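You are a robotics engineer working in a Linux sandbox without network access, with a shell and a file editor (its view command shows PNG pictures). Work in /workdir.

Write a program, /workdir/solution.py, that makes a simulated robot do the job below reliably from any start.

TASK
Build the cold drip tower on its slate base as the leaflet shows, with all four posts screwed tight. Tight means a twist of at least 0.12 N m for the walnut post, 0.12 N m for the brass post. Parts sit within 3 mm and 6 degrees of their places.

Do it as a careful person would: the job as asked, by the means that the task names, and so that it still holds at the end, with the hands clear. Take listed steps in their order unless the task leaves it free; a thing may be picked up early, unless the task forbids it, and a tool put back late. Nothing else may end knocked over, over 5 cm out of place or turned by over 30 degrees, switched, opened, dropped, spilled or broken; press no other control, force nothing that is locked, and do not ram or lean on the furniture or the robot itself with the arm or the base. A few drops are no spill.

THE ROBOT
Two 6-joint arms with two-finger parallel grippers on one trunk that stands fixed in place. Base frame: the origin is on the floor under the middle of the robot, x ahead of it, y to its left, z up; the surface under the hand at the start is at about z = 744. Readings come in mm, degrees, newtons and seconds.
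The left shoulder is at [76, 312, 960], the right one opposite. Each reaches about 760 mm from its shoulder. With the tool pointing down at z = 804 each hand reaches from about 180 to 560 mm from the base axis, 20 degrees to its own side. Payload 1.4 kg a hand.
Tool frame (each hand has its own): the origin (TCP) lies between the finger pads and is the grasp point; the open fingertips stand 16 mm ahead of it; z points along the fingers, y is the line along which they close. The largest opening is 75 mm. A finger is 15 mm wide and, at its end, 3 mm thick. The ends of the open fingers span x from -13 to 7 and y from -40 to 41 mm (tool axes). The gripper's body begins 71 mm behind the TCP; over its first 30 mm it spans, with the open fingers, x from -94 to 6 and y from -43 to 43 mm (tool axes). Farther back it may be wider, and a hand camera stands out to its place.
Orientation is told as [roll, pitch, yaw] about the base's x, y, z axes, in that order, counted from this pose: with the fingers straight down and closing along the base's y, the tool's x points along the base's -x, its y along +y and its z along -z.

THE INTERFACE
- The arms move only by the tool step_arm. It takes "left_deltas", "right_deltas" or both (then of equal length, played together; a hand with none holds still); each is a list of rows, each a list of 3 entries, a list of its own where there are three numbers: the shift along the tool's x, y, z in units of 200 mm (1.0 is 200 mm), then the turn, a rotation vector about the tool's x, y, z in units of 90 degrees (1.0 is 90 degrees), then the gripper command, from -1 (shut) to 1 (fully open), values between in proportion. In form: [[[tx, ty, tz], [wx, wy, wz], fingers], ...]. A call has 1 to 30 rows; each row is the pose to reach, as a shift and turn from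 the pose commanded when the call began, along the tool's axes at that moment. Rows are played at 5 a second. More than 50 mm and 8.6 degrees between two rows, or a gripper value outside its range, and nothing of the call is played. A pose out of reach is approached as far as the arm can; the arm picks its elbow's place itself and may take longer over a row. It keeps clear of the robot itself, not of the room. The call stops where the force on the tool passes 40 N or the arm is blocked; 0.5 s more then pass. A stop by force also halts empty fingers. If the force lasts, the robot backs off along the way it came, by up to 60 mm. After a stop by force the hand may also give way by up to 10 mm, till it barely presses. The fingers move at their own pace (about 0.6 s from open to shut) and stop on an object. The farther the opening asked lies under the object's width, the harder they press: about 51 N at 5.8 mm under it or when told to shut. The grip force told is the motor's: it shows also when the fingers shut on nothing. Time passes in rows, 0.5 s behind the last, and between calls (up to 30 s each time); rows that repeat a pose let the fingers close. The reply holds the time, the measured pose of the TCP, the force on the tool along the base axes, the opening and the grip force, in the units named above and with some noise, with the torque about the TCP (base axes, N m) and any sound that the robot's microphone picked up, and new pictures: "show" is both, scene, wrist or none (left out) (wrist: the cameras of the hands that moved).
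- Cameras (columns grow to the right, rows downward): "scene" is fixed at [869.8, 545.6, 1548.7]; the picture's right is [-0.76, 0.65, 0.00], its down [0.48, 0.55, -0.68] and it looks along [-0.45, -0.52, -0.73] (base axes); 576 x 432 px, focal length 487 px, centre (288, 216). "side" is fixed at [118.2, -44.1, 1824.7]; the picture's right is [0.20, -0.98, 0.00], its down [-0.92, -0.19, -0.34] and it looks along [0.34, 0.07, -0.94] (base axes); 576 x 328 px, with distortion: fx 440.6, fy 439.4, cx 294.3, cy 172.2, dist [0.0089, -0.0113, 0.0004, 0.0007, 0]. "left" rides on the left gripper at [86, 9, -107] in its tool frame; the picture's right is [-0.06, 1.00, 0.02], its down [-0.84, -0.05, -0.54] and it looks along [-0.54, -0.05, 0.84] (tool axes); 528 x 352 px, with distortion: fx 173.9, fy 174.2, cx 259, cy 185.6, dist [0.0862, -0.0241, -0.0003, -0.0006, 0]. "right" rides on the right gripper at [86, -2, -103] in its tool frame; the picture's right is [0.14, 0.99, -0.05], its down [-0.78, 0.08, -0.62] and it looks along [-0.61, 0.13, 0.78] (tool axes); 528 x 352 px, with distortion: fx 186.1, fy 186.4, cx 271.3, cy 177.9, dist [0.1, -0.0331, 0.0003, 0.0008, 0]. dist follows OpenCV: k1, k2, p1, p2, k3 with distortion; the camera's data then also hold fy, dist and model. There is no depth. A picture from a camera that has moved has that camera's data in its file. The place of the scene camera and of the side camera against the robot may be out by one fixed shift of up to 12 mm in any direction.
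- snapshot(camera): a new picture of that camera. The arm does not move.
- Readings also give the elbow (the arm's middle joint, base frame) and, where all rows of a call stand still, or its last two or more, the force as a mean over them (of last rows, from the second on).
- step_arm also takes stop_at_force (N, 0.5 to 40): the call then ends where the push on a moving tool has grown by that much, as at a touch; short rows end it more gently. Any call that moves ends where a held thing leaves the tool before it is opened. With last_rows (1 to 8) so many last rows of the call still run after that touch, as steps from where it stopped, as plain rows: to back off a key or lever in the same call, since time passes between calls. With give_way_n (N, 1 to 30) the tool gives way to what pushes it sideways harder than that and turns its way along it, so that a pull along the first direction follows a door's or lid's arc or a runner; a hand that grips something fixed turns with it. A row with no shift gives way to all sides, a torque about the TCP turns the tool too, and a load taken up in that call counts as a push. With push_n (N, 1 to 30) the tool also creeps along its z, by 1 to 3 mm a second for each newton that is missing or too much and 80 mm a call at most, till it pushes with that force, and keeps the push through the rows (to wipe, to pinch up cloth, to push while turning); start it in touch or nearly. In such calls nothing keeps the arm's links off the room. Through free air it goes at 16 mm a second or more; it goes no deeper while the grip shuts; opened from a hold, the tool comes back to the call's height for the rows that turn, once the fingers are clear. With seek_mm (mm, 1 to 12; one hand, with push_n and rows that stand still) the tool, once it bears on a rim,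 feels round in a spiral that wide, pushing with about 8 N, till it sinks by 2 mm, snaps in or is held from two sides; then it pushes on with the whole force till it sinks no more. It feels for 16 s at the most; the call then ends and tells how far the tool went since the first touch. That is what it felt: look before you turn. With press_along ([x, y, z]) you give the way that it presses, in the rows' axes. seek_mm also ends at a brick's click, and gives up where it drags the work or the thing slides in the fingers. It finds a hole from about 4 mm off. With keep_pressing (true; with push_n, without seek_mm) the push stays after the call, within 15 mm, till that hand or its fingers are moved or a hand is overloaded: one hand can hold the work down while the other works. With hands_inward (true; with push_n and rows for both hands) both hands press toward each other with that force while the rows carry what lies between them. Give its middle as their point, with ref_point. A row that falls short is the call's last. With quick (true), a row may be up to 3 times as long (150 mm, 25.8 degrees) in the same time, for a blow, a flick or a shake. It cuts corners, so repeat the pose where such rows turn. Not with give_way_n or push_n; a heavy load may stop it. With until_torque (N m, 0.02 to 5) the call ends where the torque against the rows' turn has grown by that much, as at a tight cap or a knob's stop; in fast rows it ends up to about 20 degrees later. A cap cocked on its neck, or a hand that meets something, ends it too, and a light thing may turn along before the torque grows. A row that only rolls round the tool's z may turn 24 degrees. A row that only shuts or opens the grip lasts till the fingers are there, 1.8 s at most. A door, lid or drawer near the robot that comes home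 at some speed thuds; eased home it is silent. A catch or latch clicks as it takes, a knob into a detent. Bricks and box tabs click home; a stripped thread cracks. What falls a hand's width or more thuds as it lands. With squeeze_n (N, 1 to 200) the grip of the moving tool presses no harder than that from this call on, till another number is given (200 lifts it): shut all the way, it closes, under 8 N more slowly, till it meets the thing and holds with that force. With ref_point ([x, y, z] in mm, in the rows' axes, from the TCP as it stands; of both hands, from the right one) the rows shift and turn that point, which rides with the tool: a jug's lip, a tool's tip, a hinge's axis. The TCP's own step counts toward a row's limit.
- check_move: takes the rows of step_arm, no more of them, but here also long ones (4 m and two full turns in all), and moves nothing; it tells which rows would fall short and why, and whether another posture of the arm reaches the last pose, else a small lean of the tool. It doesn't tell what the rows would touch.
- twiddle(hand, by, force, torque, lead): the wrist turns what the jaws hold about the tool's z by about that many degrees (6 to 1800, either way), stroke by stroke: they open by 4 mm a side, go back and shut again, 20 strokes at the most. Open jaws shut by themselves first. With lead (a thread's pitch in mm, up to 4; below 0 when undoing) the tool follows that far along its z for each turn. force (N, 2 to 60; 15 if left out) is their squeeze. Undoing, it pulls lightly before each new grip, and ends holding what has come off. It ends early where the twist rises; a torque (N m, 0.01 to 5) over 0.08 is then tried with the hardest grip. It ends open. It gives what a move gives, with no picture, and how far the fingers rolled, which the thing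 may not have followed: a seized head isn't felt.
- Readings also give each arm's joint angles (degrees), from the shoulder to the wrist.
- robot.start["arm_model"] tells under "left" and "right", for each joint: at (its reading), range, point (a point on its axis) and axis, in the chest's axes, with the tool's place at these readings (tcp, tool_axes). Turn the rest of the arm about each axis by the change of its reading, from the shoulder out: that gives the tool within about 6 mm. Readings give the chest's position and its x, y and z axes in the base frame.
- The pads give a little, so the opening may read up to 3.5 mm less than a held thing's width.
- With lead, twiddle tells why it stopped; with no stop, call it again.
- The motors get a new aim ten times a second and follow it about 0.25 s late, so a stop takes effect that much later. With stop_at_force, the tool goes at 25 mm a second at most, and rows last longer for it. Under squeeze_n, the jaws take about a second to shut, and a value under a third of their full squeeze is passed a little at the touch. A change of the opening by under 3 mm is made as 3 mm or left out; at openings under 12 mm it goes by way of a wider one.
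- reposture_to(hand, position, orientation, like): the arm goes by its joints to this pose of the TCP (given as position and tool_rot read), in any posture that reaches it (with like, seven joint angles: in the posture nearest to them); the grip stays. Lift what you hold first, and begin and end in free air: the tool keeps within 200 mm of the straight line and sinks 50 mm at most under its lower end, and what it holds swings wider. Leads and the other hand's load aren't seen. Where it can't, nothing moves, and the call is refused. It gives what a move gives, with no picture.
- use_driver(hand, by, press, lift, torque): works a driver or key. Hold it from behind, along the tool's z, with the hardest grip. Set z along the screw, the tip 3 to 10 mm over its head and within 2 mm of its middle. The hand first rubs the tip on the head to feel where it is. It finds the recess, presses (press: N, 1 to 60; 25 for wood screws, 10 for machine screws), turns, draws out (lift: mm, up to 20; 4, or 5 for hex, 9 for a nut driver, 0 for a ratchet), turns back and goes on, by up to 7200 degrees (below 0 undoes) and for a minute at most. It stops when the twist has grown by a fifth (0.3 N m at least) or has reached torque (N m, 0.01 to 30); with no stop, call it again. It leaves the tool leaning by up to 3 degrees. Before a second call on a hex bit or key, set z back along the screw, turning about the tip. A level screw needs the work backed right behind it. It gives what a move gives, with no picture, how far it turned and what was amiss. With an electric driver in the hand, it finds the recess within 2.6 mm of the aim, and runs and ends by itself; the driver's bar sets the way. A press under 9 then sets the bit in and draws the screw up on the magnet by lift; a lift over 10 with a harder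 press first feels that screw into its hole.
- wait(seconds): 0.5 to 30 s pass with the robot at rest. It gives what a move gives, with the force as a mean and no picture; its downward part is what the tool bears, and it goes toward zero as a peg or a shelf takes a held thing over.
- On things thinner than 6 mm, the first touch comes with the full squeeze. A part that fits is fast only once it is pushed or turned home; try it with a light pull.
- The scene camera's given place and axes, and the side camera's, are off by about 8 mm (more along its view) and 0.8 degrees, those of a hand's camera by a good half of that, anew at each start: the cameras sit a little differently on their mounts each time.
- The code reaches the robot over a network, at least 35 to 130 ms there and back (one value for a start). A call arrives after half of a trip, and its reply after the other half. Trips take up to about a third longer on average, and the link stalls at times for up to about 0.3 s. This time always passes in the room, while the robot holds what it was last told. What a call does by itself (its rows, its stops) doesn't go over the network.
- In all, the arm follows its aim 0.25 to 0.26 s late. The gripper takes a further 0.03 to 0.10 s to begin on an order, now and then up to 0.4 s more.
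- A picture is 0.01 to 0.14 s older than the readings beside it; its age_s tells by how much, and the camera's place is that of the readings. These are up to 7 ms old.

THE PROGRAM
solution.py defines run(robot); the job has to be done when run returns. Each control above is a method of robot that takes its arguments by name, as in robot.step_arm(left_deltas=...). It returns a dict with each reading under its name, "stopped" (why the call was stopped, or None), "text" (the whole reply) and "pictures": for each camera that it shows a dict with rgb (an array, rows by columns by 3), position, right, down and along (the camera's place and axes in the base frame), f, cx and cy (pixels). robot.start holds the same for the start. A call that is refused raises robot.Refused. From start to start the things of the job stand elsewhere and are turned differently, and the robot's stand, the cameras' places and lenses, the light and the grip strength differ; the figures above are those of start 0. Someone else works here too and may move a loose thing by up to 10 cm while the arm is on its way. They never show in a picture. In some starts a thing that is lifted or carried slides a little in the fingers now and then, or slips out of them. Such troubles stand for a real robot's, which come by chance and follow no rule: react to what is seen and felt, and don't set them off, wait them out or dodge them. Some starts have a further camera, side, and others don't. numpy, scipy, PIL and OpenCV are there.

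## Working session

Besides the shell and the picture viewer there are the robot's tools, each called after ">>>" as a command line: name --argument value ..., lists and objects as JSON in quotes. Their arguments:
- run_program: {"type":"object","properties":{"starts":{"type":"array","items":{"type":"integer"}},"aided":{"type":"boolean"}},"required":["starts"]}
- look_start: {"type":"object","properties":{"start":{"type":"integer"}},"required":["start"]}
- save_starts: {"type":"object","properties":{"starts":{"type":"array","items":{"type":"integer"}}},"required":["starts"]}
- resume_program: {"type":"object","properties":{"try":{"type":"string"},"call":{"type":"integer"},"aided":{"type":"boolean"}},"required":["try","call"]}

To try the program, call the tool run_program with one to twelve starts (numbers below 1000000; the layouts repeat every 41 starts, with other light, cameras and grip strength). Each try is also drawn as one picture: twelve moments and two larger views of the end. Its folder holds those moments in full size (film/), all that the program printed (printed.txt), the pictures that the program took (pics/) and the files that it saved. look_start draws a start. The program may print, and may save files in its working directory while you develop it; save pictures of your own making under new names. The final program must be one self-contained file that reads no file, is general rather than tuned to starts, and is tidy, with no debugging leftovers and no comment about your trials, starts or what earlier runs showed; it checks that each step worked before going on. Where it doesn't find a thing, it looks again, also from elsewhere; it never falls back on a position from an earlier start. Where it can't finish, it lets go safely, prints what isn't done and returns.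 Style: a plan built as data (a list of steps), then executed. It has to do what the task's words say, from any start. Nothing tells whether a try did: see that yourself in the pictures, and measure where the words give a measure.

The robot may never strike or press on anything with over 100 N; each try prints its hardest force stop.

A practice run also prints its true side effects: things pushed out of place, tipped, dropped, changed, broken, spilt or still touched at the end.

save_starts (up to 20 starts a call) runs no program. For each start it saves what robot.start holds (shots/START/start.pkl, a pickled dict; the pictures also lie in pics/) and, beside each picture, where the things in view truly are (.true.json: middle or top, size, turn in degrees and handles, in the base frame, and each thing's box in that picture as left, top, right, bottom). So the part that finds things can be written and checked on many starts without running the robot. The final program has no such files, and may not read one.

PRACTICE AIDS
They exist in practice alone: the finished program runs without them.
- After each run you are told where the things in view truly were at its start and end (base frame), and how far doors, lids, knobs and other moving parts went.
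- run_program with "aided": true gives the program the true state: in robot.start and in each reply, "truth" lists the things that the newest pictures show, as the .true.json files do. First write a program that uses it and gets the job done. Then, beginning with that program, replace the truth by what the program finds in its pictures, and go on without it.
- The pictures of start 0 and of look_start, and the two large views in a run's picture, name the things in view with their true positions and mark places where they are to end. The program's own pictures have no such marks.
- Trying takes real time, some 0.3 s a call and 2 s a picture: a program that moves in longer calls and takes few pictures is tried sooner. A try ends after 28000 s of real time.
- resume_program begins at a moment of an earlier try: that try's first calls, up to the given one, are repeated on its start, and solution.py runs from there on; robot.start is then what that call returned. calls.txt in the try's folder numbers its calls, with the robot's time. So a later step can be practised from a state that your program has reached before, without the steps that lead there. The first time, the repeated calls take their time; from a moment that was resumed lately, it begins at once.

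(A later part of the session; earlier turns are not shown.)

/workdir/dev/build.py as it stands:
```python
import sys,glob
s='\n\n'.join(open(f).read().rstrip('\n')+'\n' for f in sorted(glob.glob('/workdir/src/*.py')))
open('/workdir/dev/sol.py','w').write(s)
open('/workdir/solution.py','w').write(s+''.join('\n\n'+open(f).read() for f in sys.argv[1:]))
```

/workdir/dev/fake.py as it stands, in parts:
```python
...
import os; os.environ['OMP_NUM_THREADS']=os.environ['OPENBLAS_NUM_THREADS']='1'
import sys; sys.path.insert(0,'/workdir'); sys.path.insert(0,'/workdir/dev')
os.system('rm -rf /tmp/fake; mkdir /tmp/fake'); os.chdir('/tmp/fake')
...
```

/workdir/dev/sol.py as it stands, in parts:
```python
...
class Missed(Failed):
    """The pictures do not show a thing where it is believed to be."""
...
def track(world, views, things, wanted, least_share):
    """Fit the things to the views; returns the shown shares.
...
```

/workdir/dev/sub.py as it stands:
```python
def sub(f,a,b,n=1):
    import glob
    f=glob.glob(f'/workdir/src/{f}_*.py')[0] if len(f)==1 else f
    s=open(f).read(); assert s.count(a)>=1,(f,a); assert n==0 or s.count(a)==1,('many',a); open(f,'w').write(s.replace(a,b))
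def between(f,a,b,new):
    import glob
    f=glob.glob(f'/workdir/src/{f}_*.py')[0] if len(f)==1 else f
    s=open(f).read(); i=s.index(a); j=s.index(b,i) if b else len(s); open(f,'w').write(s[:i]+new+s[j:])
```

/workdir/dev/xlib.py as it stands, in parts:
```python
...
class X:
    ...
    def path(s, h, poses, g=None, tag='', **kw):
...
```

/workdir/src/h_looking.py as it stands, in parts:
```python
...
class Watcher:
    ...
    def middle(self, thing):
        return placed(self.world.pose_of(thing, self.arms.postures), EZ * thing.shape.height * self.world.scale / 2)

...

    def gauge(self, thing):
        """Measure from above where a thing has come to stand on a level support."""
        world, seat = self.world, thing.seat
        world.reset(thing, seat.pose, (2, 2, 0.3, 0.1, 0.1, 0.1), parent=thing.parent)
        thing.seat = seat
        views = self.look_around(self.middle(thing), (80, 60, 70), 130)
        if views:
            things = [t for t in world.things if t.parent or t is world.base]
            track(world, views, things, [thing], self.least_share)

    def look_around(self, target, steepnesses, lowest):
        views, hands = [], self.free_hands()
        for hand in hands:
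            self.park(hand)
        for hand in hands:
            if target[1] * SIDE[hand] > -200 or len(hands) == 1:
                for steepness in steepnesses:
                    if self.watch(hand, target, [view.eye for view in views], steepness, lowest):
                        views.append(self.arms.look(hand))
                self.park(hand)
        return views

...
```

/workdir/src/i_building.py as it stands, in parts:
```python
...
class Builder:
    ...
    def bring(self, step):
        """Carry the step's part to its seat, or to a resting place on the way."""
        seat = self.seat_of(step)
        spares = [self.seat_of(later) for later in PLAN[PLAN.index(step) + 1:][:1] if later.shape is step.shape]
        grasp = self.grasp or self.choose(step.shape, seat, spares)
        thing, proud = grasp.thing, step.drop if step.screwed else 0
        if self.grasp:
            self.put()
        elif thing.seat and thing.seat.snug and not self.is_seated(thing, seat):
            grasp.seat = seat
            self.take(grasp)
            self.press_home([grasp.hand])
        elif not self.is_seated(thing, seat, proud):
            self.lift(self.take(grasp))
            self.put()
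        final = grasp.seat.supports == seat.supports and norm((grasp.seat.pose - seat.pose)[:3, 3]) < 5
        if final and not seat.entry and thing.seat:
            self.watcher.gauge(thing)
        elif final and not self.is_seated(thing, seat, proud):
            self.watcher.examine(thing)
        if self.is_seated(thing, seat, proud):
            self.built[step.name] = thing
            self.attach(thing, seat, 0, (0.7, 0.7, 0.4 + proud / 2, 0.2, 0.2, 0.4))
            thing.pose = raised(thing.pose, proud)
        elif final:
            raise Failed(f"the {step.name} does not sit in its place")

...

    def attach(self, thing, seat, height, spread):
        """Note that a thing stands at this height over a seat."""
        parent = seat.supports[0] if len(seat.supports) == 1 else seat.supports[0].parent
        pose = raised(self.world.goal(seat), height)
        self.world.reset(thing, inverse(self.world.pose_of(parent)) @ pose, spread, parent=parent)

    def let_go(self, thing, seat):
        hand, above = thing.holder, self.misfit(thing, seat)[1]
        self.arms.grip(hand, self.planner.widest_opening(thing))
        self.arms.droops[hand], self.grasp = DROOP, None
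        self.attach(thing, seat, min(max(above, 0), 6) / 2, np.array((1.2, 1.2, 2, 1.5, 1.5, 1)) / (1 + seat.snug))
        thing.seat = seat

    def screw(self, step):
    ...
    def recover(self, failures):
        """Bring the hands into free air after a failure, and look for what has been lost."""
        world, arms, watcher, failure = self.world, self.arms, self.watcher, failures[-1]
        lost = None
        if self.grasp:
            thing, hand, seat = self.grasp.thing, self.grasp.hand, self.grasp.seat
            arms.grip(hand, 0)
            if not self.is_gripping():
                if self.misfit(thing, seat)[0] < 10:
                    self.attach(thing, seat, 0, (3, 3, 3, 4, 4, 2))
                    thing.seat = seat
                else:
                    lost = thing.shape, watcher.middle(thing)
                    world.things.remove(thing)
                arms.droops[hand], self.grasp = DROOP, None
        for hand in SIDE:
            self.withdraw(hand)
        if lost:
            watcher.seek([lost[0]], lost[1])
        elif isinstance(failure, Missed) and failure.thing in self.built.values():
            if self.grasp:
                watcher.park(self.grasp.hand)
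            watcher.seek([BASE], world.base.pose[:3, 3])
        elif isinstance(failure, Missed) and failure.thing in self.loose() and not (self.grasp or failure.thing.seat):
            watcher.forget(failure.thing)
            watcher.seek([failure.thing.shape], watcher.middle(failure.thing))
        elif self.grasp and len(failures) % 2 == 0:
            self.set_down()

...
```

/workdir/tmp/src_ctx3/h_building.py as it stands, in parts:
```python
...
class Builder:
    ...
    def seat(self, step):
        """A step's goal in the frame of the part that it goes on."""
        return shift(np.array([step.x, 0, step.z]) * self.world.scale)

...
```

```bash
cd /workdir; python3 - <<'E'
import sys; sys.path.insert(0,'/workdir/dev')
from sub import *
between('h','    def gauge(self','    def look_around(','''    def gauge(self, thing):
        """Measure from above, from many sides, where a thing stands on the tower."""
        views = self.look_around(self.middle(thing), (80, 60, 70), 130)
        things = [t for t in self.world.things if t.parent or t is self.world.base]
        if not views or track(self.world, views, things, [thing], self.least_share).get(thing, 0) < self.least_share - 0.15:
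            raise Missed(thing)

''')
sub('i','''        if final and not seat.entry and thing.seat:
            self.watcher.gauge(thing)
''','''        if final and not seat.entry:
            self.attach(thing, seat, 0, (2, 2, 0.3, 0.1, 0.1, 0.1), sure=False)
            self.watcher.gauge(thing)
''')
sub('i','''    def attach(self, thing, seat, height, spread):
        """Note that a thing stands at this height over a seat."""''','''    def attach(self, thing, seat, height, spread, sure=True):
        """Note that a thing stands, or is supposed to stand, at this height over a seat."""''')
sub('i','''spread, parent=parent)

    def let_go''','''spread, parent=parent)
        thing.seat = None if sure else seat

    def let_go''')
sub('i','''        self.attach(thing, seat, min(max(above, 0), 6) / 2, np.array((1.2, 1.2, 2, 1.5, 1.5, 1)) / (1 + seat.snug))
        thing.seat = seat
''','''        spread = np.array((1.2, 1.2, 2, 1.5, 1.5, 1)) / (1 + seat.snug)
        self.attach(thing, seat, np.clip(above, 0, 6) / 2, spread, sure=False)
''')
sub('i','''                    self.attach(thing, seat, 0, (3, 3, 3, 4, 4, 2))
                    thing.seat = seat
''','''                    self.attach(thing, seat, 0, (3, 3, 3, 4, 4, 2), sure=False)
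''')
E
python3 dev/build.py dev/dlib.py dev/evt.py; cd dev; time python3 fake.py 2>&1 | tail -5; grep -E "FAIL|CRASH|STOP|END|SEEK|SETD|GAUGE" /tmp/fake/say.txt | cut -c1-250; cat fake.py
```

```text
              ~~~~~^^^^^^^^^^^^^^^^^^
  File "/workdir/solution.py", line 2743, in <lambda>
    hook(Watcher, 'gauge', lambda r, m, W, t: (overlay(LAST['S'], f'o{TAP.n:04d}'), say('GAUGE', t.pose[:3, 3], t.parent.pose[:3, 3], [(s.view.hand[0], round(s.support, 2), round(90 - np.degrees(np.arccos(unit(s.view.eye - W.middle(t))[2])))) for s in LAST['S'][t]])))
                                                                                                                                                                                                                                                            ~~~~~~~~~^^^
TypeError: 'int' object is not subscriptable
[416 451s] CRASH Traceback (most recent call last):
    hook(Watcher, 'gauge', lambda r, m, W, t: (overlay(LAST['S'], f'o{TAP.n:04d}'), say('GAUGE', t.pose[:3, 3], t.parent.pose[:3, 3], [(s.view.hand[0], round(s.support, 2), round(90 - np.degrees(np.arccos(unit(s.view.eye - W.middle(t))[2])))) for s i
[416 451s] END real 16 cpu 15
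"""dry run: ideal arms, no vision"""
import os; os.environ['OMP_NUM_THREADS']=os.environ['OPENBLAS_NUM_THREADS']='1'
import sys; sys.path.insert(0,'/workdir'); sys.path.insert(0,'/workdir/dev')
os.system('rm -rf /tmp/fake; mkdir /tmp/fake'); os.chdir('/tmp/fake')
import solution as S; sys.modules['sol']=S
from solution import *
from view import load
d=sys.argv[1] if len(sys.argv)>1 else '010_start43'
class Fake:
    Refused=RuntimeError; width=0
    def __init__(s): s.start=load(d)[0]['o']; s.o=dict(s.start); s.T={h:forward(STANDS[h],read_joints(h,s.start)) for h in SIDE}
    def step_arm(s,**kw):
        for h in SIDE:
            if h+'_deltas' in kw:
                r=kw[h+'_deltas']; P=np.array([np.eye(4)]+[twisted(np.eye(4),np.r_[np.array(a)*200,np.array(b)*90]) for a,b,c in r]); assert row_sizes(P).max()<1
                s.T[h]=T=s.T[h]@P[-1]; q=backward(STANDS[h],T)+DROOP; T=forward(STANDS[h],q); k=SIDE[h]; shut=r[-1][2]==-1
                s.o.update({h+'_position':list(T[:3,3]),h+'_tool_rot':Rotation.from_matrix((T@turn(EY,180))[:3,:3]).as_euler('xyz',degrees=True),h+'_joint angles':[-k*q[0],q[1],0,q[2]+90,q[3],k*q[4]+90,-k*q[5]],h+'_gripper_width':s.width if shut else (r[-1][2]+1)*37.5,'stopped':None,'time':s.o['time']+len(r)/5+.6,h+'_torque':[0,0,shut*np.random.rand()]})
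        return dict(s.o)
    def check_move(s,**k): return {'text':'ok'}
    def snapshot(s,camera): return {'pictures':s.start['pictures']}
def fsurvey(w,v,sh):
    w2=pickle.load(open(f'/workdir/tmp/f{d}.pkl','rb'))[0]; w.bare=w.top=w2.top; w.pegs=[]; w.clutter=w2.clutter; w.scale=w2.scale
    for t in w2.things:
        n=w.add(SHAPES[t.shape.name],t.pose,[1]*6)
        if t is w2.base: w.base=n
S.survey=fsurvey; S.track=lambda w,v,th,*a:dict.fromkeys(th,.9); S.overlay=lambda *a:0; S.LAST['S']=0; S.LIMIT=99; S.checkpoint=lambda *a:0
f=Fake(); hook(Builder,'take',before=lambda b,g:setattr(f,'width',g.grip.width*b.world.scale))
Builder.is_seated=lambda b,t,s,p=0:b.misfit(t,s)[0]<3
S.run(f)
real	0m16.176s
user	0m15.251s
sys	0m0.356s
```

```bash
cd /workdir/dev; sed -i "s/S.LAST\['S'\]=0/S.LAST['S']=__import__('collections').defaultdict(list)/" fake.py; time python3 fake.py 2>&1 | tail -5; grep -E "FAIL|CRASH|STOP|END|SEEK|SETD|GAUGE" /tmp/fake/say.txt | cut -c1-250; grep -B14 GAUGE /tmp/fake/say.txt | cut -c1-100; cp -r ../src ../tmp/src_c11a; df -h /workdir | tail -1; du -sh ../runs
```

```text
[459 516s] GAUGE [-0.01  0.    8.63] [ 0.   -0.   19.09] []
[1461 1645s] END real 154 cpu 151
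[423 466s]  obs rl glass_server=0.90 cork_coaster=0.90 | slate_base=0.90 board=0.90 board=0.90 long_
[423 466s]   MISFIT glass_server held [ 0.   0.  -1.5] askew 0.0 entry 0.0
[427 470s]  follow r 10 [ 4.3 -0.9 14.4  0.8 -1.3  0.5] tz 0.0
[429 470s]  obs rl glass_server=0.90 | slate_base=0.90 board=0.90 board=0.90 long_deck=0.90 walnut_p
[431 474s]  travel l 1 [ 259.  463. 1000.] [-1.4  3.3 -0.4  0.1  1.2  1.3]
[433 479s]  travel r 1 [ 251. -459. 1002.] [-8.7  0.5  1.7 -0.3  1.   0.5]
[439 488s]  travel l 2 [370.  -7. 879.] [ 0.1 -0.6 -6.   1.9  0.2 -1.3]
[442 493s]  travel l 2 [346.  78. 896.] [-0.5 -0.5  2.7 -1.6 -0.2  0.7]
[445 495s]  travel l 1 [420.  -5. 892.] [-4.  -3.1 -8.1  0.6  1.5 -1.5]
[448 500s]  travel l 1 [ 251.  459. 1002.] [-8.7 -0.5  1.7  0.3  1.  -0.5]
[450 505s]  travel r 1 [412. -25. 886.] [ -2.9  -1.  -12.5  -0.6   0.8  -0.9]
[453 508s]  travel r 1 [490. -35. 876.] [-0.3 -1.5 -8.9 -0.   1.4  0.7]
[456 511s]  travel r 1 [439.  36. 893.] [-0.2  2.2  9.4  0.8 -1.4 -0.8]
[459 516s]  travel r 1 [ 254. -456. 1002.] [-5.7  4.4  1.5  1.  -0.   0.5]
[459 516s] GAUGE [-0.01  0.    8.63] [ 0.   -0.   19.09] []
/dev/vda        252G   15G   67G  18% /
9.6G	../runs
real	2m34.438s
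user	2m29.849s
sys	0m1.144s
```

>>> run_program --starts '[168,171,173,177,189,191,193,196,200,204]' --aided true

```text
start 168: the program ran to its end; ended at 201 s after 138 calls; force stops 0; side effects: none; picture: runs/024_start168/film.png
truly, at the start (base frame, mm): slate tower base middle [404.0, -29.0, 747.0], turned -169.0 degrees; cork coaster middle [204.0, -193.0, 746.0], turned -162.0 degrees; glass server middle [350.0, -160.0, 774.0], turned -117.0 degrees; long deck middle [248.0, 206.0, 752.0], turned 92.0 degrees; short deck middle [323.0, 196.0, 747.0], turned 86.0 degrees; black seat ring middle [263.0, -371.0, 749.0], turned -148.0 degrees; brass finial middle [381.0, 417.0, 744.0], turned -103.0 degrees; black seat ring middle [317.0, 402.0, 740.0], turned 106.0 degrees; brass finial middle [354.0, 352.0, 753.0], turned -164.0 degrees; amber grounds glass middle [287.0, -189.0, 772.0], turned -115.0 degrees; white filter middle [200.0, -299.0, 761.0], turned -93.0 degrees; drip spreader middle [308.0, -270.0, 748.0], turned 48.0 degrees; blue water glass middle [370.0, -264.0, 779.0], turned 141.0 degrees; drip nozzle middle [365.0, -345.0, 778.0], turned -31.0 degrees; walnut cover middle [203.0, 366.0, 754.0], turned 11.0 degrees; walnut post middle [416.0, 236.0, 791.0], turned 72.0 degrees
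truly, at the end (base frame, mm): slate tower base middle [404.0, -29.0, 747.0], turned -169.0 degrees; cork coaster middle [204.0, -193.0, 746.0], turned -162.0 degrees; glass server middle [350.0, -160.0, 774.0], turned -117.0 degrees; long deck middle [248.0, 206.0, 752.0], turned 92.0 degrees; short deck middle [323.0, 196.0, 747.0], turned 86.0 degrees; black seat ring middle [263.0, -371.0, 749.0], turned -148.0 degrees; brass finial middle [381.0, 417.0, 744.0], turned -103.0 degrees; black seat ring middle [317.0, 402.0, 740.0], turned 106.0 degrees; brass finial middle [354.0, 352.0, 753.0], turned -164.0 degrees; amber grounds glass middle [287.0, -189.0, 772.0], turned -115.0 degrees; white filter middle [200.0, -299.0, 761.0], turned -93.0 degrees; drip spreader middle [308.0, -270.0, 748.0], turned 48.0 degrees; blue water glass middle [370.0, -264.0, 779.0], turned 141.0 degrees; drip nozzle middle [365.0, -345.0, 778.0], turned -31.0 degrees; walnut cover middle [203.0, 366.0, 754.0], turned 11.0 degrees; walnut post middle [416.0, 236.0, 791.0], turned 72.0 degrees
STOPPED cork coaster no hand can take the cork coaster to its place

start 171: the program ran to its end; ended at 2923 s after 2144 calls; force stops 0; side effects: none; picture: runs/024_start171/film.png
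truly, at the start (base frame, mm): slate tower base middle [432.0, -79.0, 764.0], turned 92.0 degrees; cork coaster middle [245.0, -292.0, 763.0], turned -144.0 degrees; glass server middle [344.0, -256.0, 796.0], turned 118.0 degrees; long deck middle [249.0, 143.0, 771.0], turned 81.0 degrees; short deck middle [345.0, 117.0, 765.0], turned -94.0 degrees; black seat ring middle [218.0, 285.0, 767.0], turned -69.0 degrees; brass finial middle [405.0, 327.0, 772.0], turned -156.0 degrees; black seat ring middle [325.0, 259.0, 767.0], turned -38.0 degrees; brass finial middle [370.0, 231.0, 772.0], turned 154.0 degrees; amber grounds glass middle [477.0, -351.0, 794.0], turned 44.0 degrees; white filter middle [283.0, -355.0, 780.0], turned 150.0 degrees; drip spreader middle [348.0, -334.0, 766.0], turned 154.0 degrees; blue water glass middle [423.0, -266.0, 801.0], turned 89.0 degrees; drip nozzle middle [234.0, -362.0, 800.0], turned -74.0 degrees; walnut cover middle [246.0, -461.0, 772.0], turned -148.0 degrees; walnut post middle [441.0, 281.0, 816.0], turned -117.0 degrees
truly, at the end (base frame, mm): slate tower base middle [431.0, -78.0, 764.0], turned 93.0 degrees; cork coaster middle [431.0, -78.0, 774.0], turned 148.0 degrees; glass server middle [431.0, -78.0, 816.0], turned 136.0 degrees; long deck middle [431.0, -78.0, 885.0], turned 93.0 degrees; short deck middle [431.0, -78.0, 999.0], turned -87.0 degrees; black seat ring middle [430.0, -79.0, 1006.0], turned -27.0 degrees; brass finial middle [429.0, -25.0, 1019.0], turned -174.0 degrees; black seat ring middle [430.0, -79.0, 885.0], turned -89.0 degrees; brass finial middle [434.0, -132.0, 1019.0], turned 151.0 degrees; amber grounds glass middle [430.0, -79.0, 914.0], turned 136.0 degrees;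 white filter middle [431.0, -79.0, 920.0], turned -118.0 degrees; drip spreader middle [430.0, -80.0, 951.0], turned -168.0 degrees; blue water glass middle [430.0, -80.0, 1042.0], turned 114.0 degrees; drip nozzle middle [430.0, -80.0, 1033.0], turned -82.0 degrees; walnut cover middle [430.0, -80.0, 1093.0], turned -13.0 degrees; walnut post middle [435.0, -155.0, 827.0], turned -19.0 degrees

start 173: the program ran to its end; ended at 166 s after 130 calls; force stops 0; side effects: none; picture: runs/024_start173/film.png
truly, at the start (base frame, mm): slate tower base middle [392.0, -120.0, 748.0], turned 84.0 degrees; cork coaster middle [196.0, -279.0, 747.0], turned -170.0 degrees; glass server middle [355.0, -301.0, 777.0], turned -16.0 degrees; long deck middle [250.0, 159.0, 754.0], turned 90.0 degrees; short deck middle [335.0, 112.0, 749.0], turned 76.0 degrees; black seat ring middle [245.0, 286.0, 750.0], turned -13.0 degrees; brass finial middle [303.0, 288.0, 755.0], turned 154.0 degrees; black seat ring middle [406.0, 260.0, 750.0], turned -134.0 degrees; brass finial middle [475.0, 144.0, 745.0], turned 145.0 degrees; amber grounds glass middle [289.0, -286.0, 775.0], turned -2.0 degrees; white filter middle [182.0, -381.0, 763.0], turned -105.0 degrees; drip spreader middle [252.0, -389.0, 750.0], turned 112.0 degrees; blue water glass middle [417.0, -370.0, 772.0], turned 106.0 degrees; drip nozzle middle [342.0, -507.0, 781.0], turned 135.0 degrees; walnut cover middle [204.0, -458.0, 755.0], turned -97.0 degrees; walnut post middle [453.0, 251.0, 795.0], turned 160.0 degrees
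truly, at the end (base frame, mm): slate tower base middle [392.0, -120.0, 748.0], turned 84.0 degrees; cork coaster middle [196.0, -279.0, 747.0], turned -170.0 degrees; glass server middle [355.0, -301.0, 777.0], turned -16.0 degrees; long deck middle [250.0, 159.0, 754.0], turned 90.0 degrees; short deck middle [335.0, 112.0, 749.0], turned 76.0 degrees; black seat ring middle [245.0, 286.0, 750.0], turned -13.0 degrees; brass finial middle [303.0, 288.0, 755.0], turned 154.0 degrees; black seat ring middle [406.0, 260.0, 750.0], turned -134.0 degrees; brass finial middle [475.0, 144.0, 745.0], turned 145.0 degrees; amber grounds glass middle [289.0, -286.0, 775.0], turned -2.0 degrees; white filter middle [182.0, -381.0, 763.0], turned -105.0 degrees; drip spreader middle [252.0, -389.0, 750.0], turned 112.0 degrees; blue water glass middle [417.0, -370.0, 772.0], turned 106.0 degrees; drip nozzle middle [342.0, -507.0, 781.0], turned 135.0 degrees; walnut cover middle [204.0, -458.0, 755.0], turned -97.0 degrees; walnut post middle [453.0, 251.0, 795.0], turned 160.0 degrees
STOPPED cork coaster no hand can take the cork coaster to its place

start 177: the program ran to its end; ended at 2698 s after 1866 calls; force stops 0; side effects: none; picture: runs/024_start177/film.png
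truly, at the start (base frame, mm): slate tower base middle [402.0, -115.0, 761.0], turned 160.0 degrees; cork coaster middle [225.0, -234.0, 760.0], turned 26.0 degrees; glass server middle [414.0, -264.0, 789.0], turned -130.0 degrees; long deck middle [254.0, 133.0, 766.0], turned -96.0 degrees; short deck middle [372.0, 114.0, 761.0], turned 92.0 degrees; black seat ring middle [274.0, 260.0, 763.0], turned -130.0 degrees; brass finial middle [483.0, 313.0, 758.0], turned 91.0 degrees; black seat ring middle [326.0, 302.0, 763.0], turned -102.0 degrees; brass finial middle [347.0, 213.0, 768.0], turned -130.0 degrees; amber grounds glass middle [308.0, -267.0, 787.0], turned 26.0 degrees; white filter middle [216.0, -325.0, 775.0], turned 125.0 degrees; drip spreader middle [286.0, -357.0, 763.0], turned -64.0 degrees; blue water glass middle [377.0, -363.0, 794.0], turned -160.0 degrees; drip nozzle middle [183.0, -404.0, 793.0], turned 22.0 degrees; walnut cover middle [322.0, -461.0, 768.0], turned -11.0 degrees; walnut post middle [455.0, 99.0, 807.0], turned -86.0 degrees
truly, at the end (base frame, mm): slate tower base middle [402.0, -115.0, 761.0], turned 159.0 degrees; cork coaster middle [401.0, -115.0, 769.0], turned -6.0 degrees; glass server middle [400.0, -115.0, 808.0], turned -102.0 degrees; long deck middle [402.0, -115.0, 870.0], turned 159.0 degrees; short deck middle [401.0, -115.0, 973.0], turned 159.0 degrees; black seat ring middle [402.0, -114.0, 870.0], turned -136.0 degrees; brass finial middle [356.0, -97.0, 992.0], turned 51.0 degrees; black seat ring middle [401.0, -115.0, 979.0], turned -101.0 degrees; brass finial middle [447.0, -132.0, 992.0], turned -47.0 degrees; amber grounds glass middle [401.0, -114.0, 896.0], turned 8.0 degrees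; white filter middle [401.0, -114.0, 902.0], turned -126.0 degrees; drip spreader middle [401.0, -114.0, 930.0], turned -14.0 degrees; blue water glass middle [400.0, -115.0, 1012.0], turned -123.0 degrees; drip nozzle middle [400.0, -115.0, 1003.0], turned 44.0 degrees; walnut cover middle [400.0, -115.0, 1058.0], turned -2.0 degrees; walnut post middle [467.0, -140.0, 817.0], turned -36.0 degrees

start 189: the program ran to its end; ended at 3017 s after 2187 calls; force stops 0; side effects: none; picture: runs/024_start189/film.png
truly, at the start (base frame, mm): slate tower base middle [530.0, -49.0, 757.0], turned -7.0 degrees; cork coaster middle [391.0, -194.0, 756.0], turned -35.0 degrees; glass server middle [572.0, -225.0, 786.0], turned 48.0 degrees; long deck middle [364.0, 15.0, 753.0], turned 80.0 degrees; short deck middle [465.0, 180.0, 757.0], turned 94.0 degrees; black seat ring middle [363.0, -374.0, 759.0], turned 149.0 degrees; brass finial middle [322.0, 280.0, 754.0], turned -19.0 degrees; black seat ring middle [364.0, 269.0, 759.0], turned -155.0 degrees; brass finial middle [425.0, 299.0, 764.0], turned -119.0 degrees; amber grounds glass middle [483.0, -202.0, 784.0], turned 150.0 degrees; white filter middle [354.0, -267.0, 772.0], turned 44.0 degrees; drip spreader middle [467.0, -331.0, 759.0], turned -135.0 degrees; blue water glass middle [562.0, -299.0, 791.0], turned -171.0 degrees; drip nozzle middle [548.0, -362.0, 790.0], turned -81.0 degrees; walnut cover middle [351.0, 347.0, 764.0], turned -9.0 degrees; walnut post middle [558.0, 324.0, 805.0], turned 143.0 degrees
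truly, at the end (base frame, mm): slate tower base middle [530.0, -48.0, 757.0], turned -6.0 degrees; cork coaster middle [530.0, -48.0, 766.0], turned -12.0 degrees; glass server middle [529.0, -47.0, 805.0], turned 23.0 degrees; long deck middle [529.0, -48.0, 868.0], turned -7.0 degrees; short deck middle [529.0, -49.0, 973.0], turned 173.0 degrees; black seat ring middle [529.0, -48.0, 868.0], turned 144.0 degrees; brass finial middle [480.0, -43.0, 992.0], turned 7.0 degrees; black seat ring middle [529.0, -49.0, 979.0], turned -140.0 degrees; brass finial middle [579.0, -54.0, 992.0], turned -85.0 degrees; amber grounds glass middle [529.0, -47.0, 895.0], turned 151.0 degrees; white filter middle [529.0, -47.0, 901.0], turned 95.0 degrees; drip spreader middle [529.0, -48.0, 929.0], turned -112.0 degrees; blue water glass middle [528.0, -49.0, 1013.0], turned -140.0 degrees; drip nozzle middle [528.0, -49.0, 1004.0], turned -38.0 degrees; walnut cover middle [527.0, -48.0, 1059.0], turned -103.0 degrees; walnut post middle [600.0, -56.0, 815.0], turned -125.0 degrees

start 191: the program ran to its end; ended at 2945 s after 2040 calls; force stops 0; side effects: none; picture: runs/024_start191/film.png
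truly, at the start (base frame, mm): slate tower base middle [390.0, -56.0, 760.0], turned -97.0 degrees; cork coaster middle [241.0, -247.0, 759.0], turned -106.0 degrees; glass server middle [435.0, -232.0, 792.0], turned -99.0 degrees; long deck middle [230.0, 9.0, 762.0], turned -96.0 degrees; short deck middle [386.0, 146.0, 761.0], turned -51.0 degrees; black seat ring middle [315.0, 268.0, 763.0], turned -134.0 degrees; brass finial middle [461.0, 208.0, 768.0], turned 171.0 degrees; black seat ring middle [374.0, 340.0, 763.0], turned 113.0 degrees; brass finial middle [387.0, 253.0, 768.0], turned -28.0 degrees; amber grounds glass middle [370.0, -207.0, 789.0], turned -3.0 degrees; white filter middle [271.0, -338.0, 776.0], turned -124.0 degrees; drip spreader middle [353.0, -304.0, 762.0], turned -131.0 degrees; blue water glass middle [432.0, -331.0, 797.0], turned -78.0 degrees; drip nozzle middle [273.0, -461.0, 796.0], turned -159.0 degrees; walnut cover middle [355.0, -446.0, 768.0], turned -101.0 degrees; walnut post middle [495.0, 184.0, 812.0], turned 87.0 degrees
truly, at the end (base frame, mm): slate tower base middle [389.0, -56.0, 760.0], turned -97.0 degrees; cork coaster middle [389.0, -56.0, 770.0], turned -134.0 degrees; glass server middle [388.0, -56.0, 812.0], turned -77.0 degrees; long deck middle [389.0, -56.0, 880.0], turned -97.0 degrees; short deck middle [388.0, -56.0, 993.0], turned -97.0 degrees; black seat ring middle [388.0, -56.0, 880.0], turned -108.0 degrees; brass finial middle [396.0, -3.0, 1013.0], turned 115.0 degrees; black seat ring middle [388.0, -57.0, 1000.0], turned 63.0 degrees; brass finial middle [382.0, -109.0, 1013.0], turned -55.0 degrees; amber grounds glass middle [388.0, -57.0, 909.0], turned 3.0 degrees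; drip spreader middle [389.0, -57.0, 946.0], turned -79.0 degrees; blue water glass middle [388.0, -57.0, 1036.0], turned -36.0 degrees; walnut cover middle [387.0, -57.0, 1086.0], turned -80.0 degrees; walnut post middle [380.0, -132.0, 822.0], turned -130.0 degrees; brass post middle [382.0, -109.0, 946.0], turned -139.0 degrees; walnut post middle [399.0, 20.0, 822.0], turned 136.0 degrees

start 193: the program ran to its end; ended at 3778 s after 2506 calls; force stops 0; side effects: none; picture: runs/024_start193/film.png
truly, at the start (base frame, mm): slate tower base middle [394.0, -23.0, 756.0], turned 49.0 degrees; cork coaster middle [328.0, -218.0, 755.0], turned -51.0 degrees; glass server middle [502.0, -184.0, 786.0], turned 55.0 degrees; long deck middle [349.0, 207.0, 762.0], turned 102.0 degrees; short deck middle [441.0, 180.0, 757.0], turned -82.0 degrees; black seat ring middle [321.0, 392.0, 755.0], turned 159.0 degrees; brass finial middle [271.0, 332.0, 753.0], turned -91.0 degrees; black seat ring middle [455.0, 367.0, 759.0], turned 46.0 degrees; brass finial middle [488.0, 275.0, 763.0], turned 47.0 degrees; amber grounds glass middle [413.0, -184.0, 784.0], turned 16.0 degrees; white filter middle [324.0, -318.0, 771.0], turned -150.0 degrees; drip spreader middle [397.0, -313.0, 758.0], turned -72.0 degrees; blue water glass middle [490.0, -323.0, 791.0], turned 151.0 degrees; drip nozzle middle [330.0, -404.0, 790.0], turned -26.0 degrees; walnut cover middle [417.0, -398.0, 764.0], turned -13.0 degrees; walnut post middle [504.0, 357.0, 805.0], turned 31.0 degrees
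truly, at the end (base frame, mm): slate tower base middle [393.0, -22.0, 756.0], turned 49.0 degrees; cork coaster middle [393.0, -23.0, 765.0], turned -34.0 degrees; glass server middle [392.0, -21.0, 805.0], turned 84.0 degrees; long deck middle [393.0, -22.0, 869.0], turned 49.0 degrees; short deck middle [393.0, -22.0, 977.0], turned 49.0 degrees; black seat ring middle [393.0, -22.0, 870.0], turned 31.0 degrees; brass finial middle [360.0, -60.0, 996.0], turned 1.0 degrees; black seat ring middle [392.0, -23.0, 983.0], turned -10.0 degrees; brass finial middle [427.0, 16.0, 996.0], turned -34.0 degrees; amber grounds glass middle [392.0, -22.0, 897.0], turned 49.0 degrees; white filter middle [392.0, -22.0, 903.0], turned -119.0 degrees; drip spreader middle [393.0, -22.0, 932.0], turned -29.0 degrees; blue water glass middle [392.0, -23.0, 1017.0], turned -169.0 degrees; drip nozzle middle [392.0, -23.0, 1008.0], turned 64.0 degrees; walnut cover middle [392.0, -22.0, 1065.0], turned 46.0 degrees; walnut post middle [441.0, 32.0, 815.0], turned 117.0 degrees

start 196: the program ran to its end; ended at 3865 s after 2740 calls; force stops 0; side effects: none; picture: runs/024_start196/film.png
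truly, at the start (base frame, mm): slate tower base middle [312.0, 63.0, 751.0], turned -161.0 degrees; cork coaster middle [225.0, -116.0, 750.0], turned -16.0 degrees; glass server middle [398.0, -153.0, 780.0], turned -48.0 degrees; long deck middle [222.0, 280.0, 757.0], turned 82.0 degrees; short deck middle [304.0, 258.0, 752.0], turned 82.0 degrees; black seat ring middle [192.0, 462.0, 749.0], turned 18.0 degrees; brass finial middle [300.0, 385.0, 758.0], turned 85.0 degrees; black seat ring middle [331.0, 435.0, 754.0], turned -52.0 degrees; brass finial middle [363.0, 307.0, 758.0], turned 129.0 degrees; amber grounds glass middle [323.0, -109.0, 778.0], turned -86.0 degrees; white filter middle [237.0, -184.0, 766.0], turned 59.0 degrees; drip spreader middle [332.0, -177.0, 753.0], turned 120.0 degrees; blue water glass middle [380.0, -61.0, 785.0], turned 152.0 degrees; drip nozzle middle [447.0, -291.0, 784.0], turned -149.0 degrees; walnut cover middle [264.0, -317.0, 759.0], turned -131.0 degrees; walnut post middle [432.0, 268.0, 799.0], turned 48.0 degrees
truly, at the end (base frame, mm): slate tower base middle [311.0, 64.0, 751.0], turned -161.0 degrees; cork coaster middle [311.0, 64.0, 760.0], turned 153.0 degrees; glass server middle [311.0, 65.0, 799.0], turned 120.0 degrees; long deck middle [312.0, 64.0, 862.0], turned 18.0 degrees; short deck middle [312.0, 64.0, 968.0], turned -162.0 degrees; black seat ring middle [312.0, 63.0, 974.0], turned -21.0 degrees; brass finial middle [359.0, 80.0, 986.0], turned 64.0 degrees; black seat ring middle [311.0, 64.0, 863.0], turned -103.0 degrees; brass finial middle [265.0, 48.0, 986.0], turned 148.0 degrees; amber grounds glass middle [310.0, 63.0, 889.0], turned -103.0 degrees; white filter middle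 [310.0, 64.0, 895.0], turned 5.0 degrees; drip spreader middle [310.0, 63.0, 924.0], turned 150.0 degrees; blue water glass middle [311.0, 63.0, 1007.0], turned 175.0 degrees; drip nozzle middle [311.0, 63.0, 998.0], turned -91.0 degrees; walnut cover middle [311.0, 63.0, 1054.0], turned -132.0 degrees; walnut post middle [379.0, 87.0, 809.0], turned 83.0 degrees

start 200: the program ran to its end; ended at 2638 s after 1956 calls; force stops 0; side effects: none; picture: runs/024_start200/film.png
truly, at the start (base frame, mm): slate tower base middle [454.0, -11.0, 748.0], turned -20.0 degrees; cork coaster middle [408.0, -215.0, 747.0], turned 42.0 degrees; glass server middle [601.0, -188.0, 775.0], turned 115.0 degrees; long deck middle [372.0, 241.0, 753.0], turned 87.0 degrees; short deck middle [455.0, 214.0, 748.0], turned 81.0 degrees; black seat ring middle [313.0, 371.0, 746.0], turned 132.0 degrees; brass finial middle [595.0, 384.0, 745.0], turned -135.0 degrees; black seat ring middle [430.0, 371.0, 750.0], turned -164.0 degrees; brass finial middle [432.0, 307.0, 754.0], turned 122.0 degrees; amber grounds glass middle [485.0, -191.0, 773.0], turned 95.0 degrees; white filter middle [427.0, -335.0, 762.0], turned -130.0 degrees; drip spreader middle [544.0, -269.0, 750.0], turned 126.0 degrees; blue water glass middle [647.0, -252.0, 770.0], turned -174.0 degrees; drip nozzle middle [622.0, -391.0, 779.0], turned -52.0 degrees; walnut cover middle [526.0, -388.0, 755.0], turned -162.0 degrees; walnut post middle [524.0, 356.0, 793.0], turned -22.0 degrees
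truly, at the end (base frame, mm): slate tower base middle [455.0, -14.0, 748.0], turned -22.0 degrees; cork coaster middle [456.0, -13.0, 756.0], turned 69.0 degrees; glass server middle [455.0, -13.0, 793.0], turned 146.0 degrees; long deck middle [455.0, -14.0, 852.0], turned 158.0 degrees; short deck middle [455.0, -14.0, 951.0], turned 158.0 degrees; black seat ring middle [455.0, -13.0, 852.0], turned -168.0 degrees; brass finial middle [412.0, 4.0, 969.0], turned 174.0 degrees; black seat ring middle [455.0, -14.0, 957.0], turned 153.0 degrees; brass finial middle [499.0, -31.0, 969.0], turned 126.0 degrees; amber grounds glass middle [454.0, -13.0, 878.0], turned 66.0 degrees; white filter middle [454.0, -13.0, 883.0], turned -74.0 degrees; drip spreader middle [454.0, -13.0, 910.0], turned 119.0 degrees; blue water glass middle [454.0, -15.0, 988.0], turned -136.0 degrees; drip nozzle middle [454.0, -15.0, 980.0], turned -7.0 degrees; walnut cover middle [454.0, -15.0, 1032.0], turned -115.0 degrees; walnut post middle [393.0, 11.0, 802.0], turned -24.0 degrees

start 204: the program ran to its end; ended at 3264 s after 2244 calls; force stops 0; side effects: none; picture: runs/024_start204/film.png
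truly, at the start (base frame, mm): slate tower base middle [446.0, 39.0, 762.0], turned 170.0 degrees; cork coaster middle [312.0, 436.0, 760.0], turned 147.0 degrees; glass server middle [490.0, 420.0, 793.0], turned -129.0 degrees; long deck middle [337.0, -259.0, 768.0], turned 92.0 degrees; short deck middle [428.0, -264.0, 762.0], turned 82.0 degrees; black seat ring middle [320.0, -102.0, 764.0], turned -110.0 degrees; brass finial middle [459.0, -94.0, 769.0], turned -48.0 degrees; black seat ring middle [407.0, -138.0, 764.0], turned -36.0 degrees; brass finial middle [471.0, -162.0, 769.0], turned -87.0 degrees; amber grounds glass middle [402.0, 463.0, 791.0], turned 9.0 degrees; white filter middle [312.0, 323.0, 778.0], turned 59.0 degrees; drip spreader middle [394.0, 318.0, 764.0], turned -100.0 degrees; blue water glass middle [479.0, 338.0, 798.0], turned -78.0 degrees; drip nozzle middle [552.0, 233.0, 797.0], turned 93.0 degrees; walnut cover middle [448.0, 268.0, 770.0], turned 33.0 degrees; walnut post middle [535.0, -121.0, 813.0], turned 180.0 degrees
truly, at the end (base frame, mm): slate tower base middle [446.0, 39.0, 762.0], turned 171.0 degrees; cork coaster middle [446.0, 38.0, 771.0], turned 76.0 degrees; glass server middle [446.0, 38.0, 814.0], turned -151.0 degrees; long deck middle [446.0, 39.0, 882.0], turned 171.0 degrees; short deck middle [445.0, 39.0, 996.0], turned -9.0 degrees; black seat ring middle [445.0, 39.0, 1003.0], turned -74.0 degrees; brass finial middle [498.0, 30.0, 1016.0], turned 24.0 degrees; black seat ring middle [445.0, 40.0, 882.0], turned -40.0 degrees; brass finial middle [392.0, 48.0, 1016.0], turned -78.0 degrees; amber grounds glass middle [445.0, 40.0, 911.0], turned -30.0 degrees; white filter middle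 [445.0, 40.0, 917.0], turned 79.0 degrees; drip spreader middle [445.0, 39.0, 948.0], turned -127.0 degrees; blue water glass middle [444.0, 40.0, 1039.0], turned -124.0 degrees; drip nozzle middle [444.0, 39.0, 1029.0], turned 74.0 degrees; walnut cover middle [444.0, 40.0, 1089.0], turned 2.0 degrees; walnut post middle [522.0, 26.0, 824.0], turned 144.0 degrees
```

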